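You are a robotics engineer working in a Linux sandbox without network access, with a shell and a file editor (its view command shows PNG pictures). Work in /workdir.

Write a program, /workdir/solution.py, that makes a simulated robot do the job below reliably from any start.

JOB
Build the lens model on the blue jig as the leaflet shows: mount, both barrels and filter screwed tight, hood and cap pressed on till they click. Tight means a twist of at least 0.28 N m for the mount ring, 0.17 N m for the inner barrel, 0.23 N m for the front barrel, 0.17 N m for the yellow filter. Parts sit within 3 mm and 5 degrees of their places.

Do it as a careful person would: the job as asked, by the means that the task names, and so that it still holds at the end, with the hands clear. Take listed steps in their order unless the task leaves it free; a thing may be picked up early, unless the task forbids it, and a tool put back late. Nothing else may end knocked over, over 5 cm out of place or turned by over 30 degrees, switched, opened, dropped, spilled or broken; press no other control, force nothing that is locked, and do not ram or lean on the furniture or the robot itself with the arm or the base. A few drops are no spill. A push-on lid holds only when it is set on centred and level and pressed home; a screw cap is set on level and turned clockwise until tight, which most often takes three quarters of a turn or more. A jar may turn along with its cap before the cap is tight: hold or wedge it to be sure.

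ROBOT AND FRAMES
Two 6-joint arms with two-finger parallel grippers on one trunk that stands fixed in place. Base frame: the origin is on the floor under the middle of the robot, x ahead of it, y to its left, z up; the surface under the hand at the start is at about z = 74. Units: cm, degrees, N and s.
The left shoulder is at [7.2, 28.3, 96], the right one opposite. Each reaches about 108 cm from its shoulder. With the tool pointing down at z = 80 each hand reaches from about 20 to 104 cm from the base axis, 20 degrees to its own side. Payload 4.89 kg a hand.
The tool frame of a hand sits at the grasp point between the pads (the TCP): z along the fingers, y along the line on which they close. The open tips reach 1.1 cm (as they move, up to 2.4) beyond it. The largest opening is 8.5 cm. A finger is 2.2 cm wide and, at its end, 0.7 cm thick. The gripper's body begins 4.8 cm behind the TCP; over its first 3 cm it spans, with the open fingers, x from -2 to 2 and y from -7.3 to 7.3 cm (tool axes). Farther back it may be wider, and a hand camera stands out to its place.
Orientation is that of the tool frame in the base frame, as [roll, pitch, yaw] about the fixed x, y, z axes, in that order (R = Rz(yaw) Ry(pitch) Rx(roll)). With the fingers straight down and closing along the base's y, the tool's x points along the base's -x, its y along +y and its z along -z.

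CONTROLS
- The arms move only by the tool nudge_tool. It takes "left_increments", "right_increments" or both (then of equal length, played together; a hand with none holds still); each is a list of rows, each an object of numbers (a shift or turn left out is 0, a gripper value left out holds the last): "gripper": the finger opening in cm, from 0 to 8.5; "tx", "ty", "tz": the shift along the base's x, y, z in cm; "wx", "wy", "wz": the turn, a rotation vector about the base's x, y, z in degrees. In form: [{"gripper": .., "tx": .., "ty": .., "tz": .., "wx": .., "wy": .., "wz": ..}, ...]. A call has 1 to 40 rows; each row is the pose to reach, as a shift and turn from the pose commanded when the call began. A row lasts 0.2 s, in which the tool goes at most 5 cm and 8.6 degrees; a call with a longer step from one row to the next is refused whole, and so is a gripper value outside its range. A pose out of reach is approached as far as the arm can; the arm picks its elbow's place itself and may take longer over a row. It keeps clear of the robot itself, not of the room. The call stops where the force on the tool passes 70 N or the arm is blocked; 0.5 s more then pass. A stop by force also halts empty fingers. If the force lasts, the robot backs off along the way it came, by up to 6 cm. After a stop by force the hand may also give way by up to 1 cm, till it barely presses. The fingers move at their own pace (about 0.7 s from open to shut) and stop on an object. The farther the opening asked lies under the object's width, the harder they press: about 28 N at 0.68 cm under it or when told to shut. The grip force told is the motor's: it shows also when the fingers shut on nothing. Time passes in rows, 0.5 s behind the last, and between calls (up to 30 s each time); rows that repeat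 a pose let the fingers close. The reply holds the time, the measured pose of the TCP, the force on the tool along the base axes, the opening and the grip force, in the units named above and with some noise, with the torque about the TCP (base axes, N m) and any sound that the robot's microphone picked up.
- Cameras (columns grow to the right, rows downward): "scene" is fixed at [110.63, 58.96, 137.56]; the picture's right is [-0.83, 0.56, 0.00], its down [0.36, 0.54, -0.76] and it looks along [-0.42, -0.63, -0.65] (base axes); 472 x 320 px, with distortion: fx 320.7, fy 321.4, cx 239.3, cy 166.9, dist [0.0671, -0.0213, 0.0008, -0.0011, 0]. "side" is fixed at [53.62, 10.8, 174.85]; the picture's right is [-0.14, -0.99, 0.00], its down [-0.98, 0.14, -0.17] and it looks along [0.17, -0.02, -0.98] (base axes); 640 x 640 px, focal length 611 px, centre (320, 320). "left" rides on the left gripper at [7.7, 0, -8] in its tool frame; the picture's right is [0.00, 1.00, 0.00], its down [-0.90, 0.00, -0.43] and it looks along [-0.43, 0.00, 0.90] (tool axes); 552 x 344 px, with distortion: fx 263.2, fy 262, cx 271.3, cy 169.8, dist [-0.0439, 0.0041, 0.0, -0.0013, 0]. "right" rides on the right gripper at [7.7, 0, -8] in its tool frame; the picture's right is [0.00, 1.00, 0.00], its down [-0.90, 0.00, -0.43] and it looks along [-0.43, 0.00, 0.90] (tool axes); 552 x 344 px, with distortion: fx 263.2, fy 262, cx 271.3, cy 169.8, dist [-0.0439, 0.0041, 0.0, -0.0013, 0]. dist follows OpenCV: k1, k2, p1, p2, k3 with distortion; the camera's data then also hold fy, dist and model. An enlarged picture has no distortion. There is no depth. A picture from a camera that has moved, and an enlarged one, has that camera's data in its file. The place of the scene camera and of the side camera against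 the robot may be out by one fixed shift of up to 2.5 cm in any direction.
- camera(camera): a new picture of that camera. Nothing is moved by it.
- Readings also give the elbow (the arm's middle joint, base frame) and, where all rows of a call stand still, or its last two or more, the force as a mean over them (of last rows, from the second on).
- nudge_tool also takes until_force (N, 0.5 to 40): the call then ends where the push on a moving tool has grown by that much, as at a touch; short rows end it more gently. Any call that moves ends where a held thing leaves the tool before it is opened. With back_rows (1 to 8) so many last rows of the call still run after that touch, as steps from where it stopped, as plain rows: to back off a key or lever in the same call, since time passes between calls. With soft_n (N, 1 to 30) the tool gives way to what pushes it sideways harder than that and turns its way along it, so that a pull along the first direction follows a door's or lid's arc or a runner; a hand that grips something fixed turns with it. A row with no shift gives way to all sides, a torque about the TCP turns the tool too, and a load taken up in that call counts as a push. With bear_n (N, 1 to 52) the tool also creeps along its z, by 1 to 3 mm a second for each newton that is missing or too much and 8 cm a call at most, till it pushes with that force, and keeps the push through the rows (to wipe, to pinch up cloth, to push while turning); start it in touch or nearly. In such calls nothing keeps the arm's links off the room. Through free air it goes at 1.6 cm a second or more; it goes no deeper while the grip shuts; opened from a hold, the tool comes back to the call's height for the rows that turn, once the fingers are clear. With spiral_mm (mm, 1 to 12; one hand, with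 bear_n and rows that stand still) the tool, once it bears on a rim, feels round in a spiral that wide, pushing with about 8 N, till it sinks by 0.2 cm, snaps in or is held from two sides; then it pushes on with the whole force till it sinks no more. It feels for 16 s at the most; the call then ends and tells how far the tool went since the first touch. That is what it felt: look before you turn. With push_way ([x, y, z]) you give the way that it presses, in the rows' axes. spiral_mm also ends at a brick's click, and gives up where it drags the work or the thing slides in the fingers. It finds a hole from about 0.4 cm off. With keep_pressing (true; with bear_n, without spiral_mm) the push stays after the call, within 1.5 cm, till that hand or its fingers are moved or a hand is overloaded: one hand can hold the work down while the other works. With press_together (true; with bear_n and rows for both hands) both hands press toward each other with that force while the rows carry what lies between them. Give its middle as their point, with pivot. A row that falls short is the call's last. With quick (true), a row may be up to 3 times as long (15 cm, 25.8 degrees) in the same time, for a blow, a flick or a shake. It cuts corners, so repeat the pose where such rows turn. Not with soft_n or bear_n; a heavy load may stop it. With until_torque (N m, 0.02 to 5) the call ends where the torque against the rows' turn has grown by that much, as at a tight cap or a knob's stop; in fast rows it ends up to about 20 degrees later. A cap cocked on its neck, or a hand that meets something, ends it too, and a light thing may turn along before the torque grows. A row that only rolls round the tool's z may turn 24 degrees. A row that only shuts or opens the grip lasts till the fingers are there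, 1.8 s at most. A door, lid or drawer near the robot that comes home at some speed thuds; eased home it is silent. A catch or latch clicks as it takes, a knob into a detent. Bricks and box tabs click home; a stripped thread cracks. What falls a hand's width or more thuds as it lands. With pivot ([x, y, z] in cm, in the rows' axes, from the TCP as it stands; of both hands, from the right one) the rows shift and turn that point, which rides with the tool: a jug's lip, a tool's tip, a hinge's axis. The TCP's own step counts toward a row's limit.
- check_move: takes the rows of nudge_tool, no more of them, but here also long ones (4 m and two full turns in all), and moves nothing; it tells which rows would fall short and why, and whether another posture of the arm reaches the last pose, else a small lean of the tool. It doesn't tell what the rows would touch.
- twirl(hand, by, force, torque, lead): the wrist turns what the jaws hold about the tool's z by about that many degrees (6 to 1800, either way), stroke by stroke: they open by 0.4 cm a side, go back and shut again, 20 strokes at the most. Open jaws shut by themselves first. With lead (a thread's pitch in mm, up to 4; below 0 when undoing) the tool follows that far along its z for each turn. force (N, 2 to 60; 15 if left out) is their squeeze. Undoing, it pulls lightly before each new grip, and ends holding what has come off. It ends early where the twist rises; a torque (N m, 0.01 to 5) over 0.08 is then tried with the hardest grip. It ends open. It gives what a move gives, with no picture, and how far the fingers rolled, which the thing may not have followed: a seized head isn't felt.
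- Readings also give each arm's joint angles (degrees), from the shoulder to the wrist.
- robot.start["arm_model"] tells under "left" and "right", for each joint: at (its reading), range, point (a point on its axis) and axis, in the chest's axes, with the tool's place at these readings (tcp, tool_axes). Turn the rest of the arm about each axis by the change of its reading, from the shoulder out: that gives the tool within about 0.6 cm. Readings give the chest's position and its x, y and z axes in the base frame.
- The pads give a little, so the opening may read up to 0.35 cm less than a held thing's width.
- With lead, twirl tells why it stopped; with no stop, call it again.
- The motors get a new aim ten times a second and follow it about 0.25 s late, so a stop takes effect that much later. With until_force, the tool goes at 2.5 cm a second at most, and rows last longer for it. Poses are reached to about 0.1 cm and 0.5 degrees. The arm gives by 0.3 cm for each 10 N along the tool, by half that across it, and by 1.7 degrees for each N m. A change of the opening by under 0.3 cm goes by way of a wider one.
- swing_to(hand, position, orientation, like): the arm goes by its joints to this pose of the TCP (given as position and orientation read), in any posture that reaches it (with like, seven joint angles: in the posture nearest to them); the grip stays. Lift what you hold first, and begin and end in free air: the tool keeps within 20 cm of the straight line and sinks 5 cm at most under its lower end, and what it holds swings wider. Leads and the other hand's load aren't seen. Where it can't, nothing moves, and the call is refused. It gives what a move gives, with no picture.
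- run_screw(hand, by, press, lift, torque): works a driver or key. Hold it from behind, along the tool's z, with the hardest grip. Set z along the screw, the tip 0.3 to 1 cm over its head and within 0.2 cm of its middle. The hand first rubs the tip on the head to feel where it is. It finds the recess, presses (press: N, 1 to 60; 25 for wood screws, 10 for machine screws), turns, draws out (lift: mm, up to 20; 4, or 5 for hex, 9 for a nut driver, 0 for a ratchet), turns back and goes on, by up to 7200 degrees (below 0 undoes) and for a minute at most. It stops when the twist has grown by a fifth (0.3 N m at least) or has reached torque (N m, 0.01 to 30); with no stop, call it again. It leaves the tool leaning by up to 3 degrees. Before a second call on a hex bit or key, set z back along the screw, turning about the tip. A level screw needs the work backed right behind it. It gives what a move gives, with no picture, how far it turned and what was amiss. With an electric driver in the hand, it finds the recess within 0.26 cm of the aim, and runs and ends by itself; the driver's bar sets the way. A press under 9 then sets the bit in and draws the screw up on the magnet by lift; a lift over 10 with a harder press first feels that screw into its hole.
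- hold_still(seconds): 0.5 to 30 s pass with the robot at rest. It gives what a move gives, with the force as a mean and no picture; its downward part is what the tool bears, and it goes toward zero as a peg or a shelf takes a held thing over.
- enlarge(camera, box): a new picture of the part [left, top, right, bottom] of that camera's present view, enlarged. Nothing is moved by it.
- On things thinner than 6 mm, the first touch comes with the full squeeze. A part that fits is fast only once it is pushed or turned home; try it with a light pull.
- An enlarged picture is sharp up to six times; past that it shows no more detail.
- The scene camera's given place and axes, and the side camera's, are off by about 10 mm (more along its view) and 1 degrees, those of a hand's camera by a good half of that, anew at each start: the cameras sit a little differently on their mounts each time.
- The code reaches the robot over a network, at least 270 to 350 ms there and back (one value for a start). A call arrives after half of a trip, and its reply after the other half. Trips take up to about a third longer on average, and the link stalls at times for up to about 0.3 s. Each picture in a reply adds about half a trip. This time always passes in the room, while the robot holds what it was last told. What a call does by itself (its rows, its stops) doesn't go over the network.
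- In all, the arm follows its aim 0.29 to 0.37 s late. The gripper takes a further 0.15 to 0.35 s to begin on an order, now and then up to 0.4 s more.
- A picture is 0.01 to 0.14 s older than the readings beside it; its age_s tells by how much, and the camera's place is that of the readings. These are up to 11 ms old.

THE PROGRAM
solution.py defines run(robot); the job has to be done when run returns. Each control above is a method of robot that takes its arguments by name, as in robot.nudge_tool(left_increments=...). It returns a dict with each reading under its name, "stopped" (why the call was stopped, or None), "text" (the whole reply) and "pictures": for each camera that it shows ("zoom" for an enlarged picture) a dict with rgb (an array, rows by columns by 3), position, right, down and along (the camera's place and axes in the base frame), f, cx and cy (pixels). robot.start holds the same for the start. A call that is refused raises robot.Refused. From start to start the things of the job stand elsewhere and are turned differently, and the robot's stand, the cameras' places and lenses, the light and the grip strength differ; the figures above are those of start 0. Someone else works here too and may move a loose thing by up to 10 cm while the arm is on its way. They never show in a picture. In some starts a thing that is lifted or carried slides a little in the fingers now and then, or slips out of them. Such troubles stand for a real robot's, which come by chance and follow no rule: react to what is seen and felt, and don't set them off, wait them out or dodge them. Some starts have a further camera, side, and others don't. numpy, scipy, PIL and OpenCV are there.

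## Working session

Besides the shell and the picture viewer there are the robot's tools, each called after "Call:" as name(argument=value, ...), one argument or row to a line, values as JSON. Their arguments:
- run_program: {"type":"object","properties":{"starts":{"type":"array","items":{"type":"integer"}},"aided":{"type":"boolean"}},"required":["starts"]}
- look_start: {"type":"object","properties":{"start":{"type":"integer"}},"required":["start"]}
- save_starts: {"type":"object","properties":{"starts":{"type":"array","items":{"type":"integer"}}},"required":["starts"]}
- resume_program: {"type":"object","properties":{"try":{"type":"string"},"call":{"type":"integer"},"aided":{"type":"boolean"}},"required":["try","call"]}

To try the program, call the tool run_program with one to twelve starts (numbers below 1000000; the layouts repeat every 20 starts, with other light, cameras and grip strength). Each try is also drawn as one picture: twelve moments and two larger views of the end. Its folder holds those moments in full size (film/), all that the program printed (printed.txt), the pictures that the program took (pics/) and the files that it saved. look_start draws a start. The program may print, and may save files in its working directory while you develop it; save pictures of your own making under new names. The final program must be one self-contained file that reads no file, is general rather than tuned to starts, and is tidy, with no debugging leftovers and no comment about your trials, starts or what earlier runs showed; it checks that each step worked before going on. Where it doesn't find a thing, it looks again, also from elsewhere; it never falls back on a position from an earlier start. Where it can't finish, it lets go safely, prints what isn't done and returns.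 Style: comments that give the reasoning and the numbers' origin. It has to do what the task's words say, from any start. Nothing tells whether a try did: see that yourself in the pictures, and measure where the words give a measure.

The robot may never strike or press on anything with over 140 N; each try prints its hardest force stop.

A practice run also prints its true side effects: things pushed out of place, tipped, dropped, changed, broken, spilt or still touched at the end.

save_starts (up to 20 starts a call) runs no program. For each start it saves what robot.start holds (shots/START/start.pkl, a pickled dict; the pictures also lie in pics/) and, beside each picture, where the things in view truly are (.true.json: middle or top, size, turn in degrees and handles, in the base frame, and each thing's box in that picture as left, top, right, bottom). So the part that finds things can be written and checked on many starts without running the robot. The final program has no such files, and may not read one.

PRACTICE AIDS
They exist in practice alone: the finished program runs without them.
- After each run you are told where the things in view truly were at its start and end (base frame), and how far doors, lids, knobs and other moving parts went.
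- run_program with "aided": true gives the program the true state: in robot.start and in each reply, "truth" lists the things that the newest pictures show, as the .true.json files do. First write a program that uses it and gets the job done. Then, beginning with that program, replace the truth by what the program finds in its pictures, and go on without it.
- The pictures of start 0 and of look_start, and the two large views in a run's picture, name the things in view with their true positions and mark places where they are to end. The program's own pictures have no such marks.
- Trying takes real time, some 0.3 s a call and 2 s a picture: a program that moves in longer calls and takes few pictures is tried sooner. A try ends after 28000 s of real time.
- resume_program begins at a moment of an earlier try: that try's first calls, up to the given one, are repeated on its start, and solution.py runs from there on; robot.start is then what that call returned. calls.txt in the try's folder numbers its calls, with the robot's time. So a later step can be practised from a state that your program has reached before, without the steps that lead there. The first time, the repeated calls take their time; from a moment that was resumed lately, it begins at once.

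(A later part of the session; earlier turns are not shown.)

```bash
cd /workdir && for s in 10 28 29 40 23 42 34 31 5 7; do echo "== $s"; grep -E "DROP|POSE|LABEL|RESCUE|!!|strays" runs/019_start$s/log.txt | cut -c1-230; done
```

```text
== 10
[ 195.1   239] DROP small lens cell 0.8 call 79
[ 195.1   239]   !! set_on DROPPED small lens cell 0.8
[ 217.3   278] strays [array([65.1,  5.9]), array([71.1,  6.2]), array([ 94.5, -37.6])]
[ 253.6   305] POSE small lens cell 4 spot [65.1   5.9  74.01] score 0.19 [66.86  6.54 75.85] tilt 107 ('true', [68.0, 9.9, 78.0], [76.1, 80.0], 35)
[ 282.1   331] POSE small lens cell 4 spot [71.1   6.2  74.01] score 0.19 [69.56  5.46 75.39] tilt 79 ('true', [68.0, 9.9, 78.0], [76.1, 80.0], 35)
[ 313.1   365] POSE small lens cell 4 spot [ 94.5  -37.6   74.01] score 0.01 [ 93.87 -38.21  75.09] tilt 0 ('true', [68.0, 9.9, 78.0], [76.1, 80.0], 35)
[ 346.0   393] POSE small lens cell 4 spot [67.94  9.95 76.51] score 0.39 [67.91  9.9  78.06] tilt 35 ('true', [68.0, 9.9, 78.0], [76.1, 80.0], 35)
[ 346.0   393] RESCUE left [67.97  9.52 79.98 14.49  2.17 98.52] 3.2 lean 15 wanted -20 room [0.38]
[ 401.3   456] strays [array([61.5, -2.8]), array([71.4,  6.8]), array([65.1,  5.9])]
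[ 432.6   479] POSE small lens cell 4 spot [61.32 -2.68 74.01] score 0.44 [61.46 -2.54 75.03] tilt 1 ('true', [61.5, -2.5, 75.1], [74.0, 76.1], 0)
[ 647.7   636] DROP focus ring 0.1 call 223
[ 647.7   636]   !! set_on DROPPED focus ring 0.1
[ 669.3   680] strays [array([64.8,  5.3])]
[ 703.5   718] POSE focus ring 4 spot [64.8   5.3  74.01] score 0.17 [64.78  6.68 76.67] tilt 72 ('true', [68.0, 10.0, 78.8], [77.9, 79.7], 0)
[ 732.1   755] POSE focus ring 4 spot [67.94  9.95 77.91] score 0.29 [67.94  9.95 78.89] tilt 3 ('true', [68.0, 10.0, 78.8], [77.9, 79.7], 0)
[ 763.7   772] LABEL focus ring 5 0.873 [0.03 0.04 1.  ] 0
[ 763.7   772] LABEL focus ring 5 0.074 [-0.03 -0.04 -1.  ] 0
[1130.9  1146] DROP hood cap 0.3 call 372
[1130.9  1146]   !! set_on DROPPED hood cap 0.3
[1151.8  1163] strays [array([64.5,  4.7])]
[1177.5  1184] POSE hood cap 4 spot [64.5   4.7  74.01] score 0.12 [64.63  6.6  77.17] tilt 72 ('true', [68.0, 10.0, 87.8], [87.2, 88.5], 0)
[1205.9  1201] POSE hood cap 4 spot [67.94  9.95 87.01] score 0.37 [67.92  9.97 87.77] tilt 0 ('true', [68.0, 10.0, 87.8], [87.2, 88.5], 0)
[1221.6  1214]   !! press the left hand did not get through (stopped in row 2 (left hand): the held thing left the tool; the commanded pose is now the measured one)
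== 28
[ 193.7   221] DROP small lens cell 0.5 call 76
[ 193.7   221]   !! set_on DROPPED small lens cell 0.5
[ 217.2   273] strays [array([71.7,  9.2]), array([71.4,  1.1]), array([ 96.9, -39.7])]
[ 255.2   305] POSE small lens cell 4 spot [71.7   9.2  74.03] score 0.21 [70.75  8.29 75.35] tilt 60 ('true', [68.0, 5.0, 77.6], [76.5, 78.6], 0)
[ 285.1   330] POSE small lens cell 4 spot [71.4   1.1  74.03] score 0.18 [71.07  2.23 75.5 ] tilt 57 ('true', [68.0, 5.0, 77.6], [76.5, 78.6], 0)
[ 316.2   355] POSE small lens cell 4 spot [ 96.9  -39.7   74.03] score 0.01 [ 96.27 -40.31  75.11] tilt 0 ('true', [68.0, 5.0, 77.6], [76.5, 78.6], 0)
[ 346.4   382] POSE small lens cell 4 spot [67.99  5.04 76.53] score 0.49 [68.02  5.04 77.55] tilt 1 ('true', [68.0, 5.0, 77.6], [76.5, 78.6], 0)
[ 520.4   539] DROP focus ring 0.5 call 171
[ 520.4   539]   !! set_on DROPPED focus ring 0.5
[ 542.4   567] strays [array([82.8,  5.6]), array([112.2,  50.9])]
[ 576.4   591] POSE focus ring 4 spot [82.92  5.78 74.03] score 0.35 [83.04  5.96 74.93] tilt 0 ('true', [83.1, 5.9, 74.9], [74.0, 75.8], 180)
[ 608.6   608] LABEL focus ring 5 0.135 [-0.01  0.    1.  ] 180
[ 608.6   609] LABEL focus ring 5 0.744 [ 0.01 -0.   -1.  ] 180
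[ 608.6   609] RESCUE left [ 82.38   6.34  76.49 -20.18 -35.04 -29.82] 5.5 lean 40 wanted -140 room [0.87]
[ 666.4   666] strays [array([79.8, 19.7]), array([112.2,  50.9])]
[ 700.8   708] POSE focus ring 4 spot [79.8  19.7  74.03] score 0.30 [78.59 19.66 76.92] tilt 90 ('true', [78.6, 19.6, 76.8], [73.0, 80.6], 90)
[ 731.6   753] POSE focus ring 4 spot [112.2   50.9   74.03] score 0.18 [112.43  52.61  76.64] tilt 82 ('true', [78.6, 19.6, 76.8], [73.0, 80.6], 90)
[ 763.3   791] POSE focus ring 4 spot [67.99  5.04 77.93] score 0.21 [68.1   5.05 79.13] tilt 27 ('true', [78.6, 19.6, 76.8], [73.0, 80.6], 90)
[ 795.0   808] LABEL focus ring 5 0.088 [-0.27  0.96 -0.  ] 90
[ 795.0   808] LABEL focus ring 5 0.988 [ 0.27 -0.96  0.  ] 90
[ 795.0   809] RESCUE left [ 78.75  19.1   77.95  28.74   8.09 105.72] 5.5 lean 30 wanted -60 room [2.94]
[ 846.5   860] strays [array([78. , 19.7]), array([112.2,  50.9])]
[ 879.8   886] POSE focus ring 4 spot [78.06 19.82 74.03] score 0.37 [78.14 19.89 74.91] tilt 0 ('true', [78.1, 19.8, 74.9], [74.0, 75.8], 0)
[ 912.0   903] LABEL focus ring 5 0.767 [0.   0.01 1.  ] 0
[ 912.0   903] LABEL focus ring 5 0.054 [-0.   -0.01 -1.  ] 0
[1195.1  1155] DROP yellow filter 1.3 call 405
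[1195.1  1155]   !! set_on DROPPED yellow filter 1.3
[1216.5  1175] strays [array([64.8,  0.5]), array([112.2,  50.6])]
[1242.9  1199] POSE yellow filter 4 spot [64.8   0.5  74.03] score 0.18 [64.32  2.34 76.31] tilt 73 ('true', [67.9, 6.3, 84.8], [84.2, 85.4], 0)
[1274.7  1224] POSE yellow filter 4 spot [112.2   50.6   74.03] score 0.16 [112.14  52.14  76.27] tilt 98 ('true', [67.9, 6.3, 84.8], [84.2, 85.4], 0)
[1307.6  1248] POSE yellow filter 4 spot [67.99  5.04 83.93] score 0.42 [67.88  6.32 84.81] tilt 0 ('true', [67.9, 6.3, 84.8], [84.2, 85.4], 0)
[1307.6  1249] RESCUE left [67.88  6.33 86.79 -0.23  0.06 95.24] 5.0 lean 0 wanted 0 room [0.91]
[1364.5  1290] strays [array([ 68.7, -10. ]), array([64.8,  0.2])]
[1385.8  1311] POSE yellow filter 4 spot [ 68.88 -10.06  74.03] score 0.44 [ 69.08 -10.01  74.52] tilt 0 ('true', [69.0, -10.1, 74.6], [74.0, 75.2], 0)
== 29
[ 432.3   434] DROP aperture ring 0.5 call 140
[ 432.3   434]   !! set_on DROPPED aperture ring 0.5
[ 459.5   463] strays [array([117.9,  42.2]), array([76.8,  6.5]), array([68.7, 13.4])]
[ 503.7   493] POSE aperture ring 4 spot [76.8   6.5  74.01] score 0.19 [75.64  6.28 76.39] tilt 70 ('true', [73.0, 10.0, 80.2], [79.7, 80.7], 0)
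[ 532.5   518] POSE aperture ring 4 spot [68.7  13.4  74.01] score 0.19 [70.2  13.33 76.69] tilt 68 ('true', [73.0, 10.0, 80.2], [79.7, 80.7], 0)
[ 562.0   537] POSE aperture ring 4 spot [72.97  9.91 79.71] score 0.39 [72.97  9.88 80.24] tilt 1 ('true', [73.0, 10.0, 80.2], [79.7, 80.7], 0)
[ 593.9   554] LABEL aperture ring 5 0.960 [ 0.   -0.01  1.  ] 0
[ 593.9   554] LABEL aperture ring 5 0.506 [-0.    0.01 -1.  ] 0
[ 647.6   590] DROP large lens cell 0.5 call 224
[ 647.6   590]   !! set_on DROPPED large lens cell 0.5
[ 673.0   635] strays [array([117.9,  41.6]), array([76.2,  6.2]), array([69.9,  5.9])]
[ 715.8   684] POSE large lens cell 4 spot [76.2   6.2  74.01] score 0.21 [76.14  6.3  75.67] tilt 71 ('true', [73.1, 10.0, 82.7], [81.9, 83.5], 0)
[ 747.5   721] POSE large lens cell 4 spot [69.9   5.9  74.01] score 0.21 [69.35  6.82 75.65] tilt 70 ('true', [73.1, 10.0, 82.7], [81.9, 83.5], 0)
[ 778.6   755] POSE large lens cell 4 spot [72.97  9.91 81.91] score 0.47 [73.04  9.9  82.77] tilt 0 ('true', [73.1, 10.0, 82.7], [81.9, 83.5], 0)
[1067.1  1052] DROP lens hood 0.1 call 325
[1067.1  1052]   !! set_on DROPPED lens hood 0.1
[1089.9  1071] strays [array([117.9,  42.5]), array([77.1,  6.5]), array([117.9, -43.6])]
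[1128.1  1103] POSE lens hood 4 spot [77.1   6.5  74.01] score 0.20 [75.55  7.3  76.74] tilt 71 ('true', [-38.3, 234.3, 2.8], [-0.6, 6.1], 90)
[1154.5  1124] POSE lens hood 3 spot [117.9  -43.6   74.01] score 0.16 [117.3  -44.03  76.93] tilt 108 ('true', [-38.3, 234.3, 2.8], [-0.6, 6.1], 90)
[1185.6  1152] POSE lens hood 4 spot [72.97  9.91 84.61] score 0.12 [73.19 10.23 85.98] tilt 57 ('true', [-38.3, 234.3, 2.8], [-0.6, 6.1], 90)
[1218.6  1171] strays [array([117.9, -52. ]), array([30. ,  0.5]), array([30. , 13.1])]
[1233.4  1186] POSE lens hood 3 spot [117.9  -52.    74.01] score 0.15 [115.99 -52.2   76.03] tilt 31 ('true', [-38.3, 234.3, 2.8], [-0.6, 6.1], 90)
[1266.0  1211] POSE lens hood 4 spot [30.    0.5  74.01] score 0.18 [30.07  1.53 76.92] tilt 85 ('true', [-38.3, 234.3, 2.8], [-0.6, 6.1], 90)
[1295.6  1237] POSE lens hood 4 spot [30.   13.1  74.01] score 0.11 [29.2  12.44 79.14] tilt 76 ('true', [-38.3, 234.3, 2.8], [-0.6, 6.1], 90)
[1325.8  1260] POSE lens hood 4 spot [72.97  9.91 84.61] score 0.12 [73.31  9.91 86.14] tilt 59 ('true', [-38.3, 234.3, 2.8], [-0.6, 6.1], 90)
[1358.8  1282] strays [array([30. , -4.3]), array([30. , 11.3]), array([ 30., -16.])]
[1379.3  1301] POSE lens hood 4 spot [30.   -4.3  74.01] score 0.14 [30.22 -4.57 76.65] tilt 82 ('true', [-38.3, 234.3, 2.8], [-0.6, 6.1], 90)
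[1415.8  1327] POSE lens hood 4 spot [30.   11.3  74.01] score 0.11 [28.53 10.61 76.88] tilt 90 ('true', [-38.3, 234.3, 2.8], [-0.6, 6.1], 90)
[1446.2  1356] POSE lens hood 4 spot [ 30.   -16.    74.01] score 0.13 [ 29.59 -14.75  77.19] tilt 74 ('true', [-38.3, 234.3, 2.8], [-0.6, 6.1], 90)
[1481.0  1384] POSE lens hood 4 spot [72.97  9.91 84.61] score 0.13 [73.29 10.78 85.46] tilt 61 ('true', [-38.3, 234.3, 2.8], [-0.6, 6.1], 90)
[1512.8  1409] strays [array([30. ,  7.4]), array([76.5,  5. ]), array([30. , 47.6])]
[1539.0  1433] POSE lens hood 4 spot [30.    7.4  74.01] score 0.14 [30.03  7.78 76.94] tilt 80 ('true', [-38.3, 234.3, 2.8], [-0.6, 6.1], 90)
[1569.9  1461] POSE lens hood 4 spot [76.5   5.   74.01] score 0.21 [75.46  7.12 76.94] tilt 76 ('true', [-38.3, 234.3, 2.8], [-0.6, 6.1], 90)
[1626.4  1500] POSE lens hood 4 spot [72.97  9.91 84.61] score 0.12 [73.33  9.82 86.18] tilt 59 ('true', [-38.3, 234.3, 2.8], [-0.6, 6.1], 90)
== 40
[ 130.2   166]   !! pick the mount ring is not where it was
[ 153.7   213] strays [array([88.2, 32.6]), array([34.8, -7.3]), array([ 34.5, -41.5])]
[ 190.8   246] POSE mount ring 4 spot [88.32 32.78 74.  ] score 0.39 [88.36 32.84 75.03] tilt 1 ('true', [88.3, 32.9, 74.9], [74.0, 75.9], 0)
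[ 439.9   456] DROP scale ring 0.8 call 143
[ 439.9   456]   !! set_on DROPPED scale ring 0.8
[ 462.0   487] strays [array([75.9, -1.6]), array([34.8, -7.6]), array([ 34.5, -43. ])]
[ 492.0   514] POSE scale ring 4 spot [76.26 -1.6  74.  ] score 0.42 [76.15 -1.53 74.95] tilt 10 ('true', [76.1, -1.5, 75.0], [73.9, 76.1], 169)
[ 524.6   530] LABEL scale ring 5 0.294 [ 0.   -0.17  0.98] 169
[ 524.6   530] LABEL scale ring 5 0.385 [-0.    0.17 -0.98] 169
[ 524.6   530] RESCUE right [ 75.62  -2.04  77.14  24.94 -25.94  28.98] 5.2 lean 35 wanted -150 room [0.79]
[ 582.0   575] strays [array([79.2, -9.4]), array([34.8, -7. ]), array([ 34.2, -42.7])]
[ 610.9   606] POSE scale ring 4 spot [79.2 -9.4 74. ] score 0.35 [78.45 -9.03 76.69] tilt 90 ('true', [78.5, -9.0, 76.6], [73.7, 79.5], 90)
[ 642.8   621] LABEL scale ring 5 0.671 [-0.45  0.89  0.01] 90
[ 642.8   621] LABEL scale ring 5 0.442 [ 0.45 -0.89 -0.01] 90
[ 642.8   623] RESCUE right [ 78.09  -8.33  77.65 -35.32 -17.89 116.86] 5.2 lean -40 wanted 50 room [1.16]
[ 696.5   692] strays [array([79.2, -8.5]), array([34.8, -6.7]), array([ 34.5, -42.1])]
[ 727.7   728] POSE scale ring 4 spot [79.32 -8.62 74.  ] score 0.47 [79.46 -8.53 74.49] tilt 0 ('true', [79.5, -8.5, 74.5], [74.0, 75.0], 0)
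[ 762.0   745] LABEL scale ring 5 0.926 [-0.  0.  1.] 0
[ 762.0   745] LABEL scale ring 5 0.697 [ 0. -0. -1.] 0
[ 882.0   837] DROP iris unit 0.1 call 317
[ 882.0   837]   !! set_on DROPPED iris unit 0.1
[ 907.4   868] strays [array([35.7, 29.6]), array([35.7, 37.4]), array([35.7, 44. ])]
[ 938.8   892] POSE iris unit 4 spot [35.7 29.6 74. ] score 0.21 [35.49 28.61 75.39] tilt 65 ('true', [78.1, 4.9, 81.9], [80.4, 83.4], 19)
[ 967.7   913] POSE iris unit 4 spot [35.7 37.4 74. ] score 0.17 [35.26 36.67 75.46] tilt 58 ('true', [78.1, 4.9, 81.9], [80.4, 83.4], 19)
[ 996.4   936] POSE iris unit 4 spot [35.7 44.  74. ] score 0.14 [34.92 44.32 75.82] tilt 56 ('true', [78.1, 4.9, 81.9], [80.4, 83.4], 19)
[1027.4   958] POSE iris unit 4 spot [78.04  4.91 80.7 ] score 0.45 [78.18  4.87 81.95] tilt 20 ('true', [78.1, 4.9, 81.9], [80.4, 83.4], 19)
[1027.4   959] RESCUE left [ 78.43   4.8   83.91   2.45   9.85 -13.95] 3.4 lean -10 wanted -30 room [0.37]
[1086.1  1005] strays [array([82.5, 18.5]), array([35.4, 54.2]), array([35.7, 29.6])]
[1116.9  1027] POSE iris unit 4 spot [82.38 18.38 74.  ] score 0.43 [82.44 18.46 74.85] tilt 0 ('true', [82.4, 18.5, 74.8], [74.0, 75.6], 0)
[1480.0  1426] DROP hood cap 0.5 call 499
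[1480.0  1426]   !! set_on DROPPED hood cap 0.5
[1501.8  1443] strays [array([34.8, -7. ]), array([ 34.5, -42.4]), array([34.8,  1.1])]
[1519.9  1461] POSE hood cap 4 spot [34.8 -7.  74. ] score 0.10 [35.32 -5.37 76.64] tilt 53 ('true', [78.6, 4.9, 87.9], [86.5, 89.3], 15)
[1550.1  1483] POSE hood cap 4 spot [ 34.5 -42.4  74. ] score 0.10 [ 33.42 -41.2   77.58] tilt 53 ('true', [78.6, 4.9, 87.9], [86.5, 89.3], 15)
[1579.8  1506] POSE hood cap 4 spot [34.8  1.1 74. ] score 0.11 [35.84  1.4  76.5 ] tilt 102 ('true', [78.6, 4.9, 87.9], [86.5, 89.3], 15)
[1607.5  1528] POSE hood cap 4 spot [78.04  4.91 87.  ] score 0.35 [78.64  4.8  87.95] tilt 18 ('true', [78.6, 4.9, 87.9], [86.5, 89.3], 15)
[1607.5  1529] RESCUE left [78.69  4.8  89.53  0.41  2.43 -9.47] 5.7 lean -2 wanted -20 room [0.9]
[1664.6  1569] strays [array([77.7, 18.2]), array([34.8, -7. ]), array([ 34.2, -43.9])]
[1687.4  1585] POSE hood cap 4 spot [77.88 18.38 74.  ] score 0.36 [78.   18.47 74.62] tilt 0 ('true', [78.0, 18.5, 74.7], [74.0, 75.3], 0)
== 23
[ 192.5   230] DROP small lens cell 0.3 call 73
[ 192.5   230]   !! set_on DROPPED small lens cell 0.3
[ 215.1   276] strays [array([35.4, 33.8]), array([81.6,  7.1]), array([34.5, -4.9])]
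[ 251.0   310] POSE small lens cell 4 spot [35.4  33.8  73.99] score 0.18 [35.03 35.05 76.23] tilt 63 ('true', [78.0, 10.0, 78.1], [75.8, 80.4], 51)
[ 281.9   337] POSE small lens cell 4 spot [81.6   7.1  73.99] score 0.19 [80.36  6.76 75.43] tilt 67 ('true', [78.0, 10.0, 78.1], [75.8, 80.4], 51)
[ 311.3   363] POSE small lens cell 4 spot [34.5  -4.9  73.99] score 0.15 [35.68 -5.38 75.35] tilt 76 ('true', [78.0, 10.0, 78.1], [75.8, 80.4], 51)
[ 344.4   395] POSE small lens cell 4 spot [78.07 10.   76.49] score 0.40 [78.1   9.97 78.09] tilt 51 ('true', [78.0, 10.0, 78.1], [75.8, 80.4], 51)
[ 344.4   396] RESCUE left [ 77.97  10.22  79.93  -9.51  -4.96 117.55] 3.2 lean -11 wanted 40 room [0.36]
[ 404.3   452] strays [array([77.7, 24.5]), array([35.7, 31.1]), array([35.4, 40.4])]
[ 442.7   489] POSE small lens cell 4 spot [77.88 24.5  73.99] score 0.44 [78.01 24.49 74.98] tilt 0 ('true', [77.9, 24.5, 75.1], [74.0, 76.1], 0)
[ 615.9   629] DROP scale ring 0.5 call 199
[ 615.9   629]   !! set_on DROPPED scale ring 0.5
[ 638.2   674] strays [array([75.3,  2.9]), array([34.8, -6.4]), array([34.5, 18.8])]
[ 674.5   711] POSE scale ring 4 spot [75.72  1.64 73.99] score 0.48 [75.96  1.82 74.45] tilt 0 ('true', [75.9, 1.8, 74.5], [74.0, 75.0], 180)
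[ 709.8   729] LABEL scale ring 5 0.460 [-0.    0.01  1.  ] 180
[ 709.8   729] LABEL scale ring 5 0.672 [ 0.   -0.01 -1.  ] 180
[ 709.8   734] RESCUE left [ 75.73   1.06  76.47  38.02 -11.29  73.66] 5.2 lean 40 wanted -140 room [1.29]
[ 762.8   794] strays [array([84. , -3.1]), array([ 34.8, -43. ]), array([34.8, -6.4])]
< truncated lines 155-176 >
...   555]   !! set_on DROPPED scale ring 0.8
[ 516.1   588] strays [array([117., -52.]), array([80.1,  5.3]), array([102.3, -38.5])]
[ 551.2   611] POSE scale ring 4 spot [80.76  5.42 74.  ] score 0.48 [80.88  5.41 74.49] tilt 0 ('true', [81.0, 5.4, 74.5], [74.0, 75.0], 180)
[ 586.2   628] LABEL scale ring 5 0.424 [0.01 0.   1.  ] 180
[ 586.2   628] LABEL scale ring 5 0.596 [-0.01 -0.   -1.  ] 180
[ 586.2   629] RESCUE left [ 81.08   5.3   76.44   5.17   8.91 148.45] 5.2 lean 10 wanted -170 room [1.56]
[ 636.8   707] strays [array([117., -52.]), array([78. , -6.7]), array([69.6,  5.6])]
[ 669.2   751] POSE scale ring 4 spot [78.42 -6.82 74.  ] score 0.46 [78.51 -6.77 74.52] tilt 0 ('true', [78.6, -6.8, 74.5], [74.0, 75.0], 180)
[ 701.2   769] LABEL scale ring 5 0.674 [0.   0.01 1.  ] 180
[ 701.2   769] LABEL scale ring 5 0.907 [-0.   -0.01 -1.  ] 180
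[ 701.2   773] RESCUE right [78.48 -7.56 76.54 39.62 -1.62 87.35] 5.2 lean 40 wanted -140 room [2.46]
[ 757.8   831] strays [array([76.5, -6.7]), array([117., -52.]), array([102.3, -38.8])]
[ 789.1   861] POSE scale ring 4 spot [76.62 -6.82 74.  ] score 0.46 [76.77 -6.72 74.51] tilt 0 ('true', [76.8, -6.7, 74.5], [74.0, 75.0], 0)
[ 820.5   881] LABEL scale ring 5 0.735 [0. 0. 1.] 0
[ 820.5   881] LABEL scale ring 5 0.600 [-0. -0. -1.] 0
[ 945.0   967] DROP iris unit 0.8 call 343
[ 945.0   967]   !! set_on DROPPED iris unit 0.8
[ 966.6   992] strays [array([117.3, -52. ]), array([69.3,  5.9]), array([76.2,  5.9])]
[ 988.2  1011] POSE iris unit 3 spot [117.3 -52.   74. ] score 0.18 [116.36 -51.55  75.23] tilt 145 ('true', [72.8, 9.8, 81.9], [80.2, 83.7], 40)
[1017.5  1037] POSE iris unit 4 spot [69.3  5.9 74. ] score 0.20 [69.29  6.6  75.59] tilt 71 ('true', [72.8, 9.8, 81.9], [80.2, 83.7], 40)
[1046.5  1065] POSE iris unit 4 spot [76.2  5.9 74. ] score 0.20 [76.14  6.26 75.52] tilt 70 ('true', [72.8, 9.8, 81.9], [80.2, 83.7], 40)
[1075.5  1087] POSE iris unit 4 spot [72.93  9.97 80.7 ] score 0.39 [72.75  9.78 81.99] tilt 40 ('true', [72.8, 9.8, 81.9], [80.2, 83.7], 40)
[1075.5  1088] RESCUE left [72.94  9.95 83.9  -6.42  7.32 41.24] 3.4 lean -10 wanted 30 room [0.36]
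[1130.4  1132] strays [array([66. , -2.5]), array([69.9,  5.9]), array([117., -52.])]
[1156.7  1152] POSE iris unit 4 spot [66.  -2.5 74. ] score 0.45 [66.01 -2.44 74.88] tilt 1 ('true', [66.1, -2.4, 74.8], [74.0, 75.6], 0)
[1381.3  1393] DROP yellow filter 0.5 call 481
[1381.3  1393]   !! set_on DROPPED yellow filter 0.5
[1406.4  1417] strays [array([117., -52.]), array([69.6,  5.6]), array([101.7, -37.3])]
[1428.8  1440] POSE yellow filter 4 spot [117. -52.  74.] score 0.13 [115.05 -50.3   75.77] tilt 146 ('true', [73.2, 10.3, 84.7], [83.5, 85.8], 10)
[1458.7  1467] POSE yellow filter 4 spot [69.6  5.6 74. ] score 0.19 [69.28  7.26 76.11] tilt 70 ('true', [73.2, 10.3, 84.7], [83.5, 85.8], 10)
[1489.9  1495] POSE yellow filter 4 spot [101.7 -37.3  74. ] score 0.01 [101.07 -37.91  74.63] tilt 0 ('true', [73.2, 10.3, 84.7], [83.5, 85.8], 10)
[1520.6  1523] POSE yellow filter 4 spot [72.93  9.97 83.9 ] score 0.43 [73.17 10.29 84.59] tilt 10 ('true', [73.2, 10.3, 84.7], [83.5, 85.8], 10)
[1520.6  1524] RESCUE left [73.3  10.47 86.59 -8.2   5.6  55.7 ] 5.0 lean -10 wanted -20 room [0.72]
[1577.5  1569] strays [array([81.6, 21.5]), array([117., -52.]), array([69.6,  5.6])]
[1603.4  1595] POSE yellow filter 4 spot [82.2  21.44 74.  ] score 0.44 [82.44 21.49 74.54] tilt 1 ('true', [82.5, 21.5, 74.6], [74.0, 75.2], 0)
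== 34
[ 135.0   180]   !! pick the fingers missed the mount ring
[ 162.8   227] strays [array([54.6,  7.1]), array([117.9,  57.8]), array([117. , -31.3])]
[ 201.7   255] POSE mount ring 4 spot [54.66  7.22 73.99] score 0.42 [54.7   7.27 74.99] tilt 0 ('true', [54.7, 7.4, 74.9], [74.0, 75.9], 0)
[ 469.6   484] DROP focus ring 1.3 call 160
[ 469.6   484]   !! set_on DROPPED focus ring 1.3
[ 492.0   516] strays [array([82.8, 10.1]), array([117.9,  57.8]), array([117.3, -31.3])]
[ 525.6   543] POSE focus ring 4 spot [82.2   9.92 73.99] score 0.34 [82.28 10.   75.76] tilt 22 ('true', [82.3, 10.1, 75.8], [73.9, 77.7], 159)
[ 559.7   560] LABEL focus ring 5 0.137 [-0.32  0.2   0.93] 159
[ 559.7   560] LABEL focus ring 5 1.030 [ 0.32 -0.2  -0.93] 159
[ 559.7   561] RESCUE left [ 82.46  10.01  76.93  -0.32   8.91 157.02] 5.5 lean 8 wanted -150 room [0.69]
[ 610.9   603] strays [array([117.9,  57.8]), array([117. , -31.6]), array([117.9, -42.1])]
[ 639.3   629] POSE focus ring 3 spot [117.9   57.8   73.99] score 0.19 [116.72  57.98  76.89] tilt 68 ('true', [83.6, 9.0, 77.6], [73.8, 81.5], 90)
[ 674.6   667] POSE focus ring 3 spot [117.9  -42.1   73.99] score 0.17 [116.81 -42.68  76.72] tilt 72 ('true', [83.6, 9.0, 77.6], [73.8, 81.5], 90)
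[ 704.2   699] POSE focus ring 4 spot [72.98  4.92 77.89] score 0.21 [73.01  4.87 79.  ] tilt 29 ('true', [83.6, 9.0, 77.6], [73.8, 81.5], 90)
[ 735.4   730] strays [array([63. , 30.8]), array([ 30., -31.]), array([30. , -0.4])]
[ 767.3   761] POSE focus ring 4 spot [62.58 31.34 73.99] score 0.25 [62.76 31.4  75.52] tilt 5 ('true', [83.6, 9.0, 77.6], [73.8, 81.5], 90)
[ 798.6   792] POSE focus ring 4 spot [ 30.   -31.    73.99] score 0.15 [ 29.23 -32.04  76.73] tilt 60 ('true', [83.6, 9.0, 77.6], [73.8, 81.5], 90)
[ 827.5   822] POSE focus ring 4 spot [30.   -0.4  73.99] score 0.17 [30.7  -0.71 76.69] tilt 83 ('true', [83.6, 9.0, 77.6], [73.8, 81.5], 90)
[ 860.4   848] POSE focus ring 4 spot [72.98  4.92 77.89] score 0.21 [72.94  4.77 79.11] tilt 27 ('true', [83.6, 9.0, 77.6], [73.8, 81.5], 90)
[ 891.7   879] strays [array([87.9,  9.2]), array([30. , -9.1]), array([30. , 13.1])]
[ 927.3   903] POSE focus ring 4 spot [87.9   9.2  73.99] score 0.08 [86.05  9.15 78.8 ] tilt 55 ('true', [83.6, 9.0, 77.6], [73.8, 81.5], 90)
[ 957.3   926] POSE focus ring 4 spot [30.   -9.1  73.99] score 0.13 [29.71 -7.86 78.43] tilt 54 ('true', [83.6, 9.0, 77.6], [73.8, 81.5], 90)
[ 992.2   950] POSE focus ring 4 spot [30.   13.1  73.99] score 0.12 [29.49 12.27 77.64] tilt 75 ('true', [83.6, 9.0, 77.6], [73.8, 81.5], 90)
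[1022.0   976] POSE focus ring 4 spot [72.98  4.92 77.89] score 0.20 [72.93  4.76 79.12] tilt 27 ('true', [83.6, 9.0, 77.6], [73.8, 81.5], 90)
[1052.9  1008] strays [array([85.5, 12.5]), array([ 30. , -37.3]), array([30. ,  6.2])]
[1087.4  1034] POSE focus ring 4 spot [85.5  12.5  73.99] score 0.11 [84.54 11.01 77.87] tilt 78 ('true', [83.6, 9.0, 77.6], [73.8, 81.5], 90)
[1136.3  1067] POSE focus ring 4 spot [30.    6.2  73.99] score 0.12 [29.83  5.45 76.79] tilt 58 ('true', [83.6, 9.0, 77.6], [73.8, 81.5], 90)
[1164.8  1089] POSE focus ring 4 spot [72.98  4.92 77.89] score 0.21 [72.94  4.85 78.99] tilt 23 ('true', [83.6, 9.0, 77.6], [73.8, 81.5], 90)
== 31
[ 402.8   425] DROP focus ring 1.3 call 135
[ 402.8   425]   !! set_on DROPPED focus ring 1.3
[ 425.9   462] strays [array([91.5, 11.9])]
[ 460.0   488] POSE focus ring 4 spot [91.38 11.72 74.  ] score 0.33 [91.76 11.78 74.87] tilt 2 ('true', [91.9, 11.8, 74.9], [74.0, 75.8], 180)
[ 495.8   509] LABEL focus ring 5 0.079 [ 0.01 -0.03  1.  ] 180
[ 495.8   509] LABEL focus ring 5 0.840 [-0.01  0.03 -1.  ] 180
[ 495.8   510] RESCUE left [ 91.91  12.51  76.44 -37.75   7.58 -99.95] 5.5 lean 38 wanted -140 room [1.34]
[ 562.9   562] strays [array([75.3, -8.5])]
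[ 592.4   583] POSE focus ring 4 spot [75.3 -8.5 74. ] score 0.30 [75.02 -8.07 76.91] tilt 91 ('true', [75.1, -8.1, 76.8], [72.9, 80.6], 90)
[ 624.8   599] LABEL focus ring 5 1.067 [ 0.51  0.86 -0.01] 90
[ 624.8   599] LABEL focus ring 5 0.092 [-0.51 -0.86  0.01] 90
[ 624.8   600] RESCUE right [ 75.33  -7.55  77.93 -26.47  15.56  59.55] 5.5 lean -31 wanted 60 room [1.61]
[ 680.4   670] strays [array([74.4, -8.2])]
[ 711.0   713] POSE focus ring 4 spot [74.64 -8.26 74.  ] score 0.36 [74.8  -8.26 74.88] tilt 0 ('true', [74.9, -8.3, 74.9], [74.0, 75.8], 0)
[ 743.9   731] LABEL focus ring 5 0.779 [0.   0.01 1.  ] 0
[ 743.9   731] LABEL focus ring 5 0.069 [-0.   -0.01 -1.  ] 0
[ 889.0   837] DROP large lens cell 0.5 call 322
[ 889.0   837]   !! set_on DROPPED large lens cell 0.5
[ 912.4   861] strays [array([85.8,  8.6]), array([85.8,  1.1]), array([101.4, -40.6])]
[ 942.5   891] POSE large lens cell 4 spot [85.8  8.6 74. ] score 0.20 [86.03  9.27 75.54] tilt 75 ('true', [83.0, 5.1, 82.7], [81.9, 83.5], 0)
[ 975.0   919] POSE large lens cell 4 spot [85.8  1.1 74. ] score 0.21 [83.95  0.53 75.77] tilt 76 ('true', [83.0, 5.1, 82.7], [81.9, 83.5], 0)
[1007.2   944] POSE large lens cell 4 spot [101.4 -40.6  74. ] score 0.01 [100.77 -41.21  74.83] tilt 0 ('true', [83.0, 5.1, 82.7], [81.9, 83.5], 0)
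[1040.4   971] POSE large lens cell 4 spot [82.91  4.95 81.9 ] score 0.44 [82.92  5.05 82.75] tilt 1 ('true', [83.0, 5.1, 82.7], [81.9, 83.5], 0)
[1419.0  1336] DROP hood cap 0.3 call 476
[1419.0  1336]   !! set_on DROPPED hood cap 0.3
[1442.0  1354] strays []
[1465.7  1375] POSE hood cap 4 spot [82.91  4.95 87.  ] score 0.36 [82.89  4.92 87.72] tilt 1 ('true', [83.0, 5.0, 87.8], [87.2, 88.5], 0)
[1483.3  1394]   !! press the left hand did not get through (stopped in row 2 (left hand): the held thing left the tool; the commanded pose is now the measured one)
== 5
[ 253.8   286] DROP inner barrel 0.8 call 109
[ 253.8   286]   !! set_on DROPPED inner barrel 0.8
[ 278.2   314] strays [array([102. ,  29.6]), array([91.8, 12.2]), array([83.4, 17. ])]
[ 311.3   340] POSE inner barrel 4 spot [98.4  29.18 74.  ] score 0.12 [98.83 28.55 75.94] tilt 92 ('true', [102.8, 30.3, 76.0], [73.2, 78.7], 90)
[ 340.3   369] POSE inner barrel 4 spot [102.   29.6  74. ] score 0.36 [102.87  30.29  76.  ] tilt 90 ('true', [102.8, 30.3, 76.0], [73.2, 78.7], 90)
[ 340.3   369] RESCUE left [102.37  29.62  77.74  28.37 -21.14  17.1 ] 4.0 lean 30 wanted -60 room [1.1]
[ 403.3   427] strays [array([73.5, 14. ]), array([91.8, 12.2]), array([85.2, 10.7])]
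[ 439.4   458] POSE inner barrel 4 spot [73.38 14.06 74.  ] score 0.45 [73.57 14.01 76.14] tilt 0 ('true', [73.5, 14.0, 76.2], [74.0, 78.4], 0)
[ 677.6   625] DROP aperture ring 0.8 call 248
[ 677.6   625]   !! set_on DROPPED aperture ring 0.8
[ 700.1   677] strays [array([88.2,  4.4]), array([83.4, 17.9])]
[ 733.2   717] POSE aperture ring 4 spot [88.68  5.06 74.  ] score 0.46 [88.9   5.22 74.48] tilt 1 ('true', [88.9, 5.2, 74.5], [74.0, 75.0], 180)
[ 769.7   736] LABEL aperture ring 5 0.472 [0.   0.01 1.  ] 180
[ 769.7   736] LABEL aperture ring 5 0.645 [-0.   -0.01 -1.  ] 180
[ 769.7   738] RESCUE left [ 88.91   5.23  76.24  -0.63   0.07 -96.06] 5.3 lean 1 wanted -180 room [1.48]
[ 828.1   793] strays [array([83.1,  2.3]), array([92.7, 12.2]), array([83.1, 17.6])]
[ 861.5   825] POSE aperture ring 4 spot [83.46  2.18 74.  ] score 0.45 [83.65  2.33 74.49] tilt 1 ('true', [83.6, 2.3, 74.5], [74.0, 75.0], 180)
[ 894.3   844] LABEL aperture ring 5 0.484 [0.   0.01 1.  ] 180
[ 894.3   844] LABEL aperture ring 5 0.936 [-0.   -0.01 -1.  ] 180
[ 894.3   845] RESCUE left [ 83.4    1.59  76.48  37.32 -12.8   71.06] 5.3 lean 39 wanted -140 room [4.43]
[ 946.4   894] strays [array([80.1,  4.1]), array([92.7, 12.5])]
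[ 980.2   917] POSE aperture ring 4 spot [80.22  4.16 74.  ] score 0.47 [80.32  4.27 74.48] tilt 1 ('true', [80.3, 4.3, 74.5], [74.0, 75.0], 0)
[1012.4   933] LABEL aperture ring 5 0.970 [0.01 0.02 1.  ] 0
[1012.4   933] LABEL aperture ring 5 0.501 [-0.01 -0.02 -1.  ] 0
[1027.4   942]   !! pick the left hand did not get through (stopped in row 7 (left hand): the held thing left the tool; the commanded pose is now the measured one)
[1051.7   974] strays [array([80.1,  4.1]), array([92.7, 12.5])]
[1084.6   997] POSE aperture ring 4 spot [80.22  4.16 74.  ] score 0.45 [80.43  4.37 74.46] tilt 1 ('true', [80.4, 4.4, 74.5], [74.0, 75.0], 0)
[1116.7  1015] LABEL aperture ring 5 0.970 [0.   0.01 1.  ] 0
[1116.7  1015] LABEL aperture ring 5 0.501 [-0.   -0.01 -1.  ] 0
[1272.8  1127] DROP front barrel 0.8 call 493
[1272.8  1127]   !! set_on DROPPED front barrel 0.8
[1296.8  1149] strays [array([102. ,  19.7]), array([92.7, 12.5]), array([83.4, 17.6])]
[1323.5  1170] POSE front barrel 4 spot [44.04 36.74 74.  ] score 0.13 [42.79 37.61 77.29] tilt 123 ('true', [102.1, 19.6, 76.5], [73.6, 79.4], 90)
[1354.0  1193] POSE front barrel 4 spot [102.   19.7  74. ] score 0.35 [102.21  19.59  76.56] tilt 89 ('true', [102.1, 19.6, 76.5], [73.6, 79.4], 90)
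[1354.0  1193] RESCUE left [101.79  19.87  77.74 -12.77 -19.25 120.17] 5.0 lean -21 wanted -110 room [2.84]
[1413.8  1235] strays [array([82.8, 32.3]), array([92.7, 12.2]), array([83.1, 17.6])]
[1441.0  1258] POSE front barrel 4 spot [81.66 31.7  74.  ] score 0.48 [81.78 31.74 75.73] tilt 0 ('true', [81.7, 31.7, 75.7], [74.0, 77.5], 0)
[1727.1  1593]   !! pick the right hand did not get through (stopped in row 7 (right hand): the held thing left the tool; the commanded pose is now the measured one)
[1752.2  1610] strays [array([ 91.8, -19.3]), array([83.4, 18.2])]
[1771.2  1625] POSE hood cap 4 spot [ 91.92 -19.6   74.  ] score 0.34 [ 92.12 -19.62  74.6 ] tilt 0 ('true', [92.1, -19.6, 74.7], [74.0, 75.3], 0)
== 7
[ 456.6   465] DROP aperture ring 0.1 call 163
[ 456.6   465]   !! set_on DROPPED aperture ring 0.1
[ 478.4   499] strays [array([80.1,  5.6]), array([78.3, 13.1])]
[ 510.8   526] POSE aperture ring 4 spot [80.1   5.6  74.02] score 0.18 [79.41  7.02 76.41] tilt 68 ('true', [83.0, 10.0, 80.2], [79.7, 80.7], 0)
[ 539.5   549] POSE aperture ring 4 spot [78.3  13.1  74.02] score 0.18 [80.03 13.25 76.93] tilt 66 ('true', [83.0, 10.0, 80.2], [79.7, 80.7], 0)
[ 567.7   572] POSE aperture ring 4 spot [82.93 10.01 79.72] score 0.39 [82.94 10.03 80.2 ] tilt 1 ('true', [83.0, 10.0, 80.2], [79.7, 80.7], 0)
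[ 598.4   588] LABEL aperture ring 5 0.909 [-0.01  0.01  1.  ] 0
[ 598.4   588] LABEL aperture ring 5 0.492 [ 0.01 -0.01 -1.  ] 0
[ 652.6   625] DROP large lens cell 0.5 call 243
[ 652.6   625]   !! set_on DROPPED large lens cell 0.5
[ 676.8   654] strays [array([80.1,  5.9]), array([87. ,  7.4]), array([79.2, 13.4])]
[ 707.1   700] POSE large lens cell 4 spot [80.1   5.9  74.02] score 0.19 [79.44  6.81 75.71] tilt 68 ('true', [83.0, 9.9, 82.7], [81.9, 83.5], 0)
[ 739.9   735] POSE large lens cell 4 spot [87.    7.4  74.02] score 0.21 [86.1   6.58 75.76] tilt 66 ('true', [83.0, 9.9, 82.7], [81.9, 83.5], 0)
[ 772.3   763] POSE large lens cell 4 spot [79.2  13.4  74.02] score 0.21 [80.91 14.39 75.75] tilt 75 ('true', [83.0, 9.9, 82.7], [81.9, 83.5], 0)
[ 801.8   798] POSE large lens cell 4 spot [82.93 10.01 81.92] score 0.47 [82.95  9.93 82.74] tilt 0 ('true', [83.0, 9.9, 82.7], [81.9, 83.5], 0)
[1197.2  1196] DROP hood cap 0.1 call 400
[1197.2  1196]   !! set_on DROPPED hood cap 0.1
[1221.0  1213] strays []
[1244.1  1231] POSE hood cap 4 spot [82.93 10.01 87.02] score 0.38 [82.92 10.   87.75] tilt 1 ('true', [83.0, 10.0, 87.8], [87.2, 88.5], 0)
[1260.3  1244]   !! press the left hand did not get through (stopped in row 2 (left hand): the held thing left the tool; the commanded pose is now the measured one)
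```

```bash
cd /workdir && awk '/RESCUE/{f=1} f{print; n++} n>22{exit}' runs/019_start34/log.txt | cut -c1-260; cat work/lib.py; ls runs/019_start34 runs/019_start34/film
```

```text
[ 559.7   561] RESCUE left [ 82.46  10.01  76.93  -0.32   8.91 157.02] 5.5 lean 8 wanted -150 room [0.69]
[ 567.9   564]    play left {'until_force': 6.0} grip None pose [ 82.34   9.97  77.03  -0.28   9.03 157.07] off [-0.12 -0.04  0.1 ] F [1.5, -0.6, 0.4] w 6.93 0.2  
[ 569.0   565]    settled [-0.03  0.07  0.01  0.04  0.11  0.05]
[ 571.5   566]    play left {} grip 0 pose [ 82.43  10.08  76.95  -0.32   8.94 157.07] off [-0.02  0.04  0.01] F [0.0, 0.1, -0.3] w 5.48 33.5  
[ 575.3   568]    play left {'until_force': 12.0} grip None pose [ 82.58   9.94  83.93  -0.32   8.94 157.07] off [ 0.12 -0.07 -0.  ] F [-0.5, 0.3, -1.4] w 5.48 34.4  
[ 582.1   573]    play left {'until_force': 4.0} grip None pose [ 85.87   8.97  78.93 -55.17  23.34  67.18] off [-0.05 -0.01  0.15] F [-0.1, 0.4, -0.4] w 5.48 33.3  
[ 583.9   574]    play left {'until_force': 3.0} grip None pose [ 85.93   8.94  78.54 -55.21  23.24  67.28] off [ 0.01 -0.04  2.06] F [-0.1, 0.4, 1.2] w 5.48 34.0 stopped in row 5 (left hand): the force on the tool changed by as much as was asked; the commande
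[ 587.8   577] set down
[ 592.0   579]    picture 62 survey
[ 595.2   581]    picture 63 survey
[ 598.1   583]    picture 64 survey
[ 605.0   587]    picture 65 survey
[ 608.0   588]    picture 66 survey
[ 610.9   591]    picture 67 survey
[ 610.9   603] parts apert 82.2,-5.7 iris  63.1,12.1 large 63.5,20.5 front 76.6,-15.1 yello 84.0,9.0 lens  62.8,31.3 hood  77.9,18.4 missing ['focus ring']
[ 610.9   603] strays [array([117.9,  57.8]), array([117. , -31.6]), array([117.9, -42.1])]
[ 630.9   611]    picture 68 look_round
[ 635.2   614]    picture 69 look_round
[ 639.3   617]    picture 70 look_round
[ 639.3   629] POSE focus ring 3 spot [117.9   57.8   73.99] score 0.19 [116.72  57.98  76.89] tilt 68 ('true', [83.6, 9.0, 77.6], [73.8, 81.5], 90)
[ 654.2   635]    picture 71 look_round
[ 658.3   637]    picture 72 look_round
[ 666.3   641]    picture 73 look_round
import pickle, time, glob, sys
exec(open('/workdir/work/core.py').read())
np.set_printoptions(precision=2,suppress=True,linewidth=200)
PART={p.name:p for p in PARTS}
class FH: pass
def views_of(run):
    out=[]
    for d in pickle.load(open(f'/workdir/runs/{run}/views.pkl','rb')):
        h=FH(); h.__dict__.update(d); h.name=d['hand']; h.doubt=0.15
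        v=View(dict(d['picture'],rgb=cv2.imdecode(d['picture']['rgb'],1)),h); v.d=d; v.run=run; v.index=len(out); v.kind=d['caller'][0]; v.part=PART.get(d['part'])
        if 'dist' in d['picture']:
            for *c,r in hand_shape(h.opening)[:12]: v.hide_ball(h.position+h.axes@c,r+h.doubt)
        out.append(v)
    return out
def draw(v,part,foot,axes=np.eye(3),col=(0,255,0),im=None):
    im=v.picture['rgb'].copy() if im is None else im
    for r,z in part.rims:
        for u in v.project(foot+z*axes[:,2]+r*heading(np.arange(0,360,10))@axes.T): cv2.circle(im,tuple(u.round().astype(int).tolist()),1,col,-1)
    return im
def sheet(ims,cols,w=368,path='/workdir/work/m.png'):
    h=w*344//552
    ims=[cv2.resize(i,(w,h),interpolation=cv2.INTER_AREA) for i in ims]
    while len(ims)%cols: ims.append(np.zeros_like(ims[0]))
    cv2.imwrite(path,np.vstack([np.hstack(ims[i:i+cols]) for i in range(0,len(ims),cols)])[...,::-1])
runs/019_start34:
calls.txt
film
film.png
log.txt
pics
printed.txt
solution.py
views.pkl

runs/019_start34/film:
00_0s.png
01_23s.png
02_64s.png
03_99s.png
04_150s.png
05_239s.png
06_305s.png
07_507s.png
08_631s.png
09_790s.png
10_1106s.png
11_1177s.png
```

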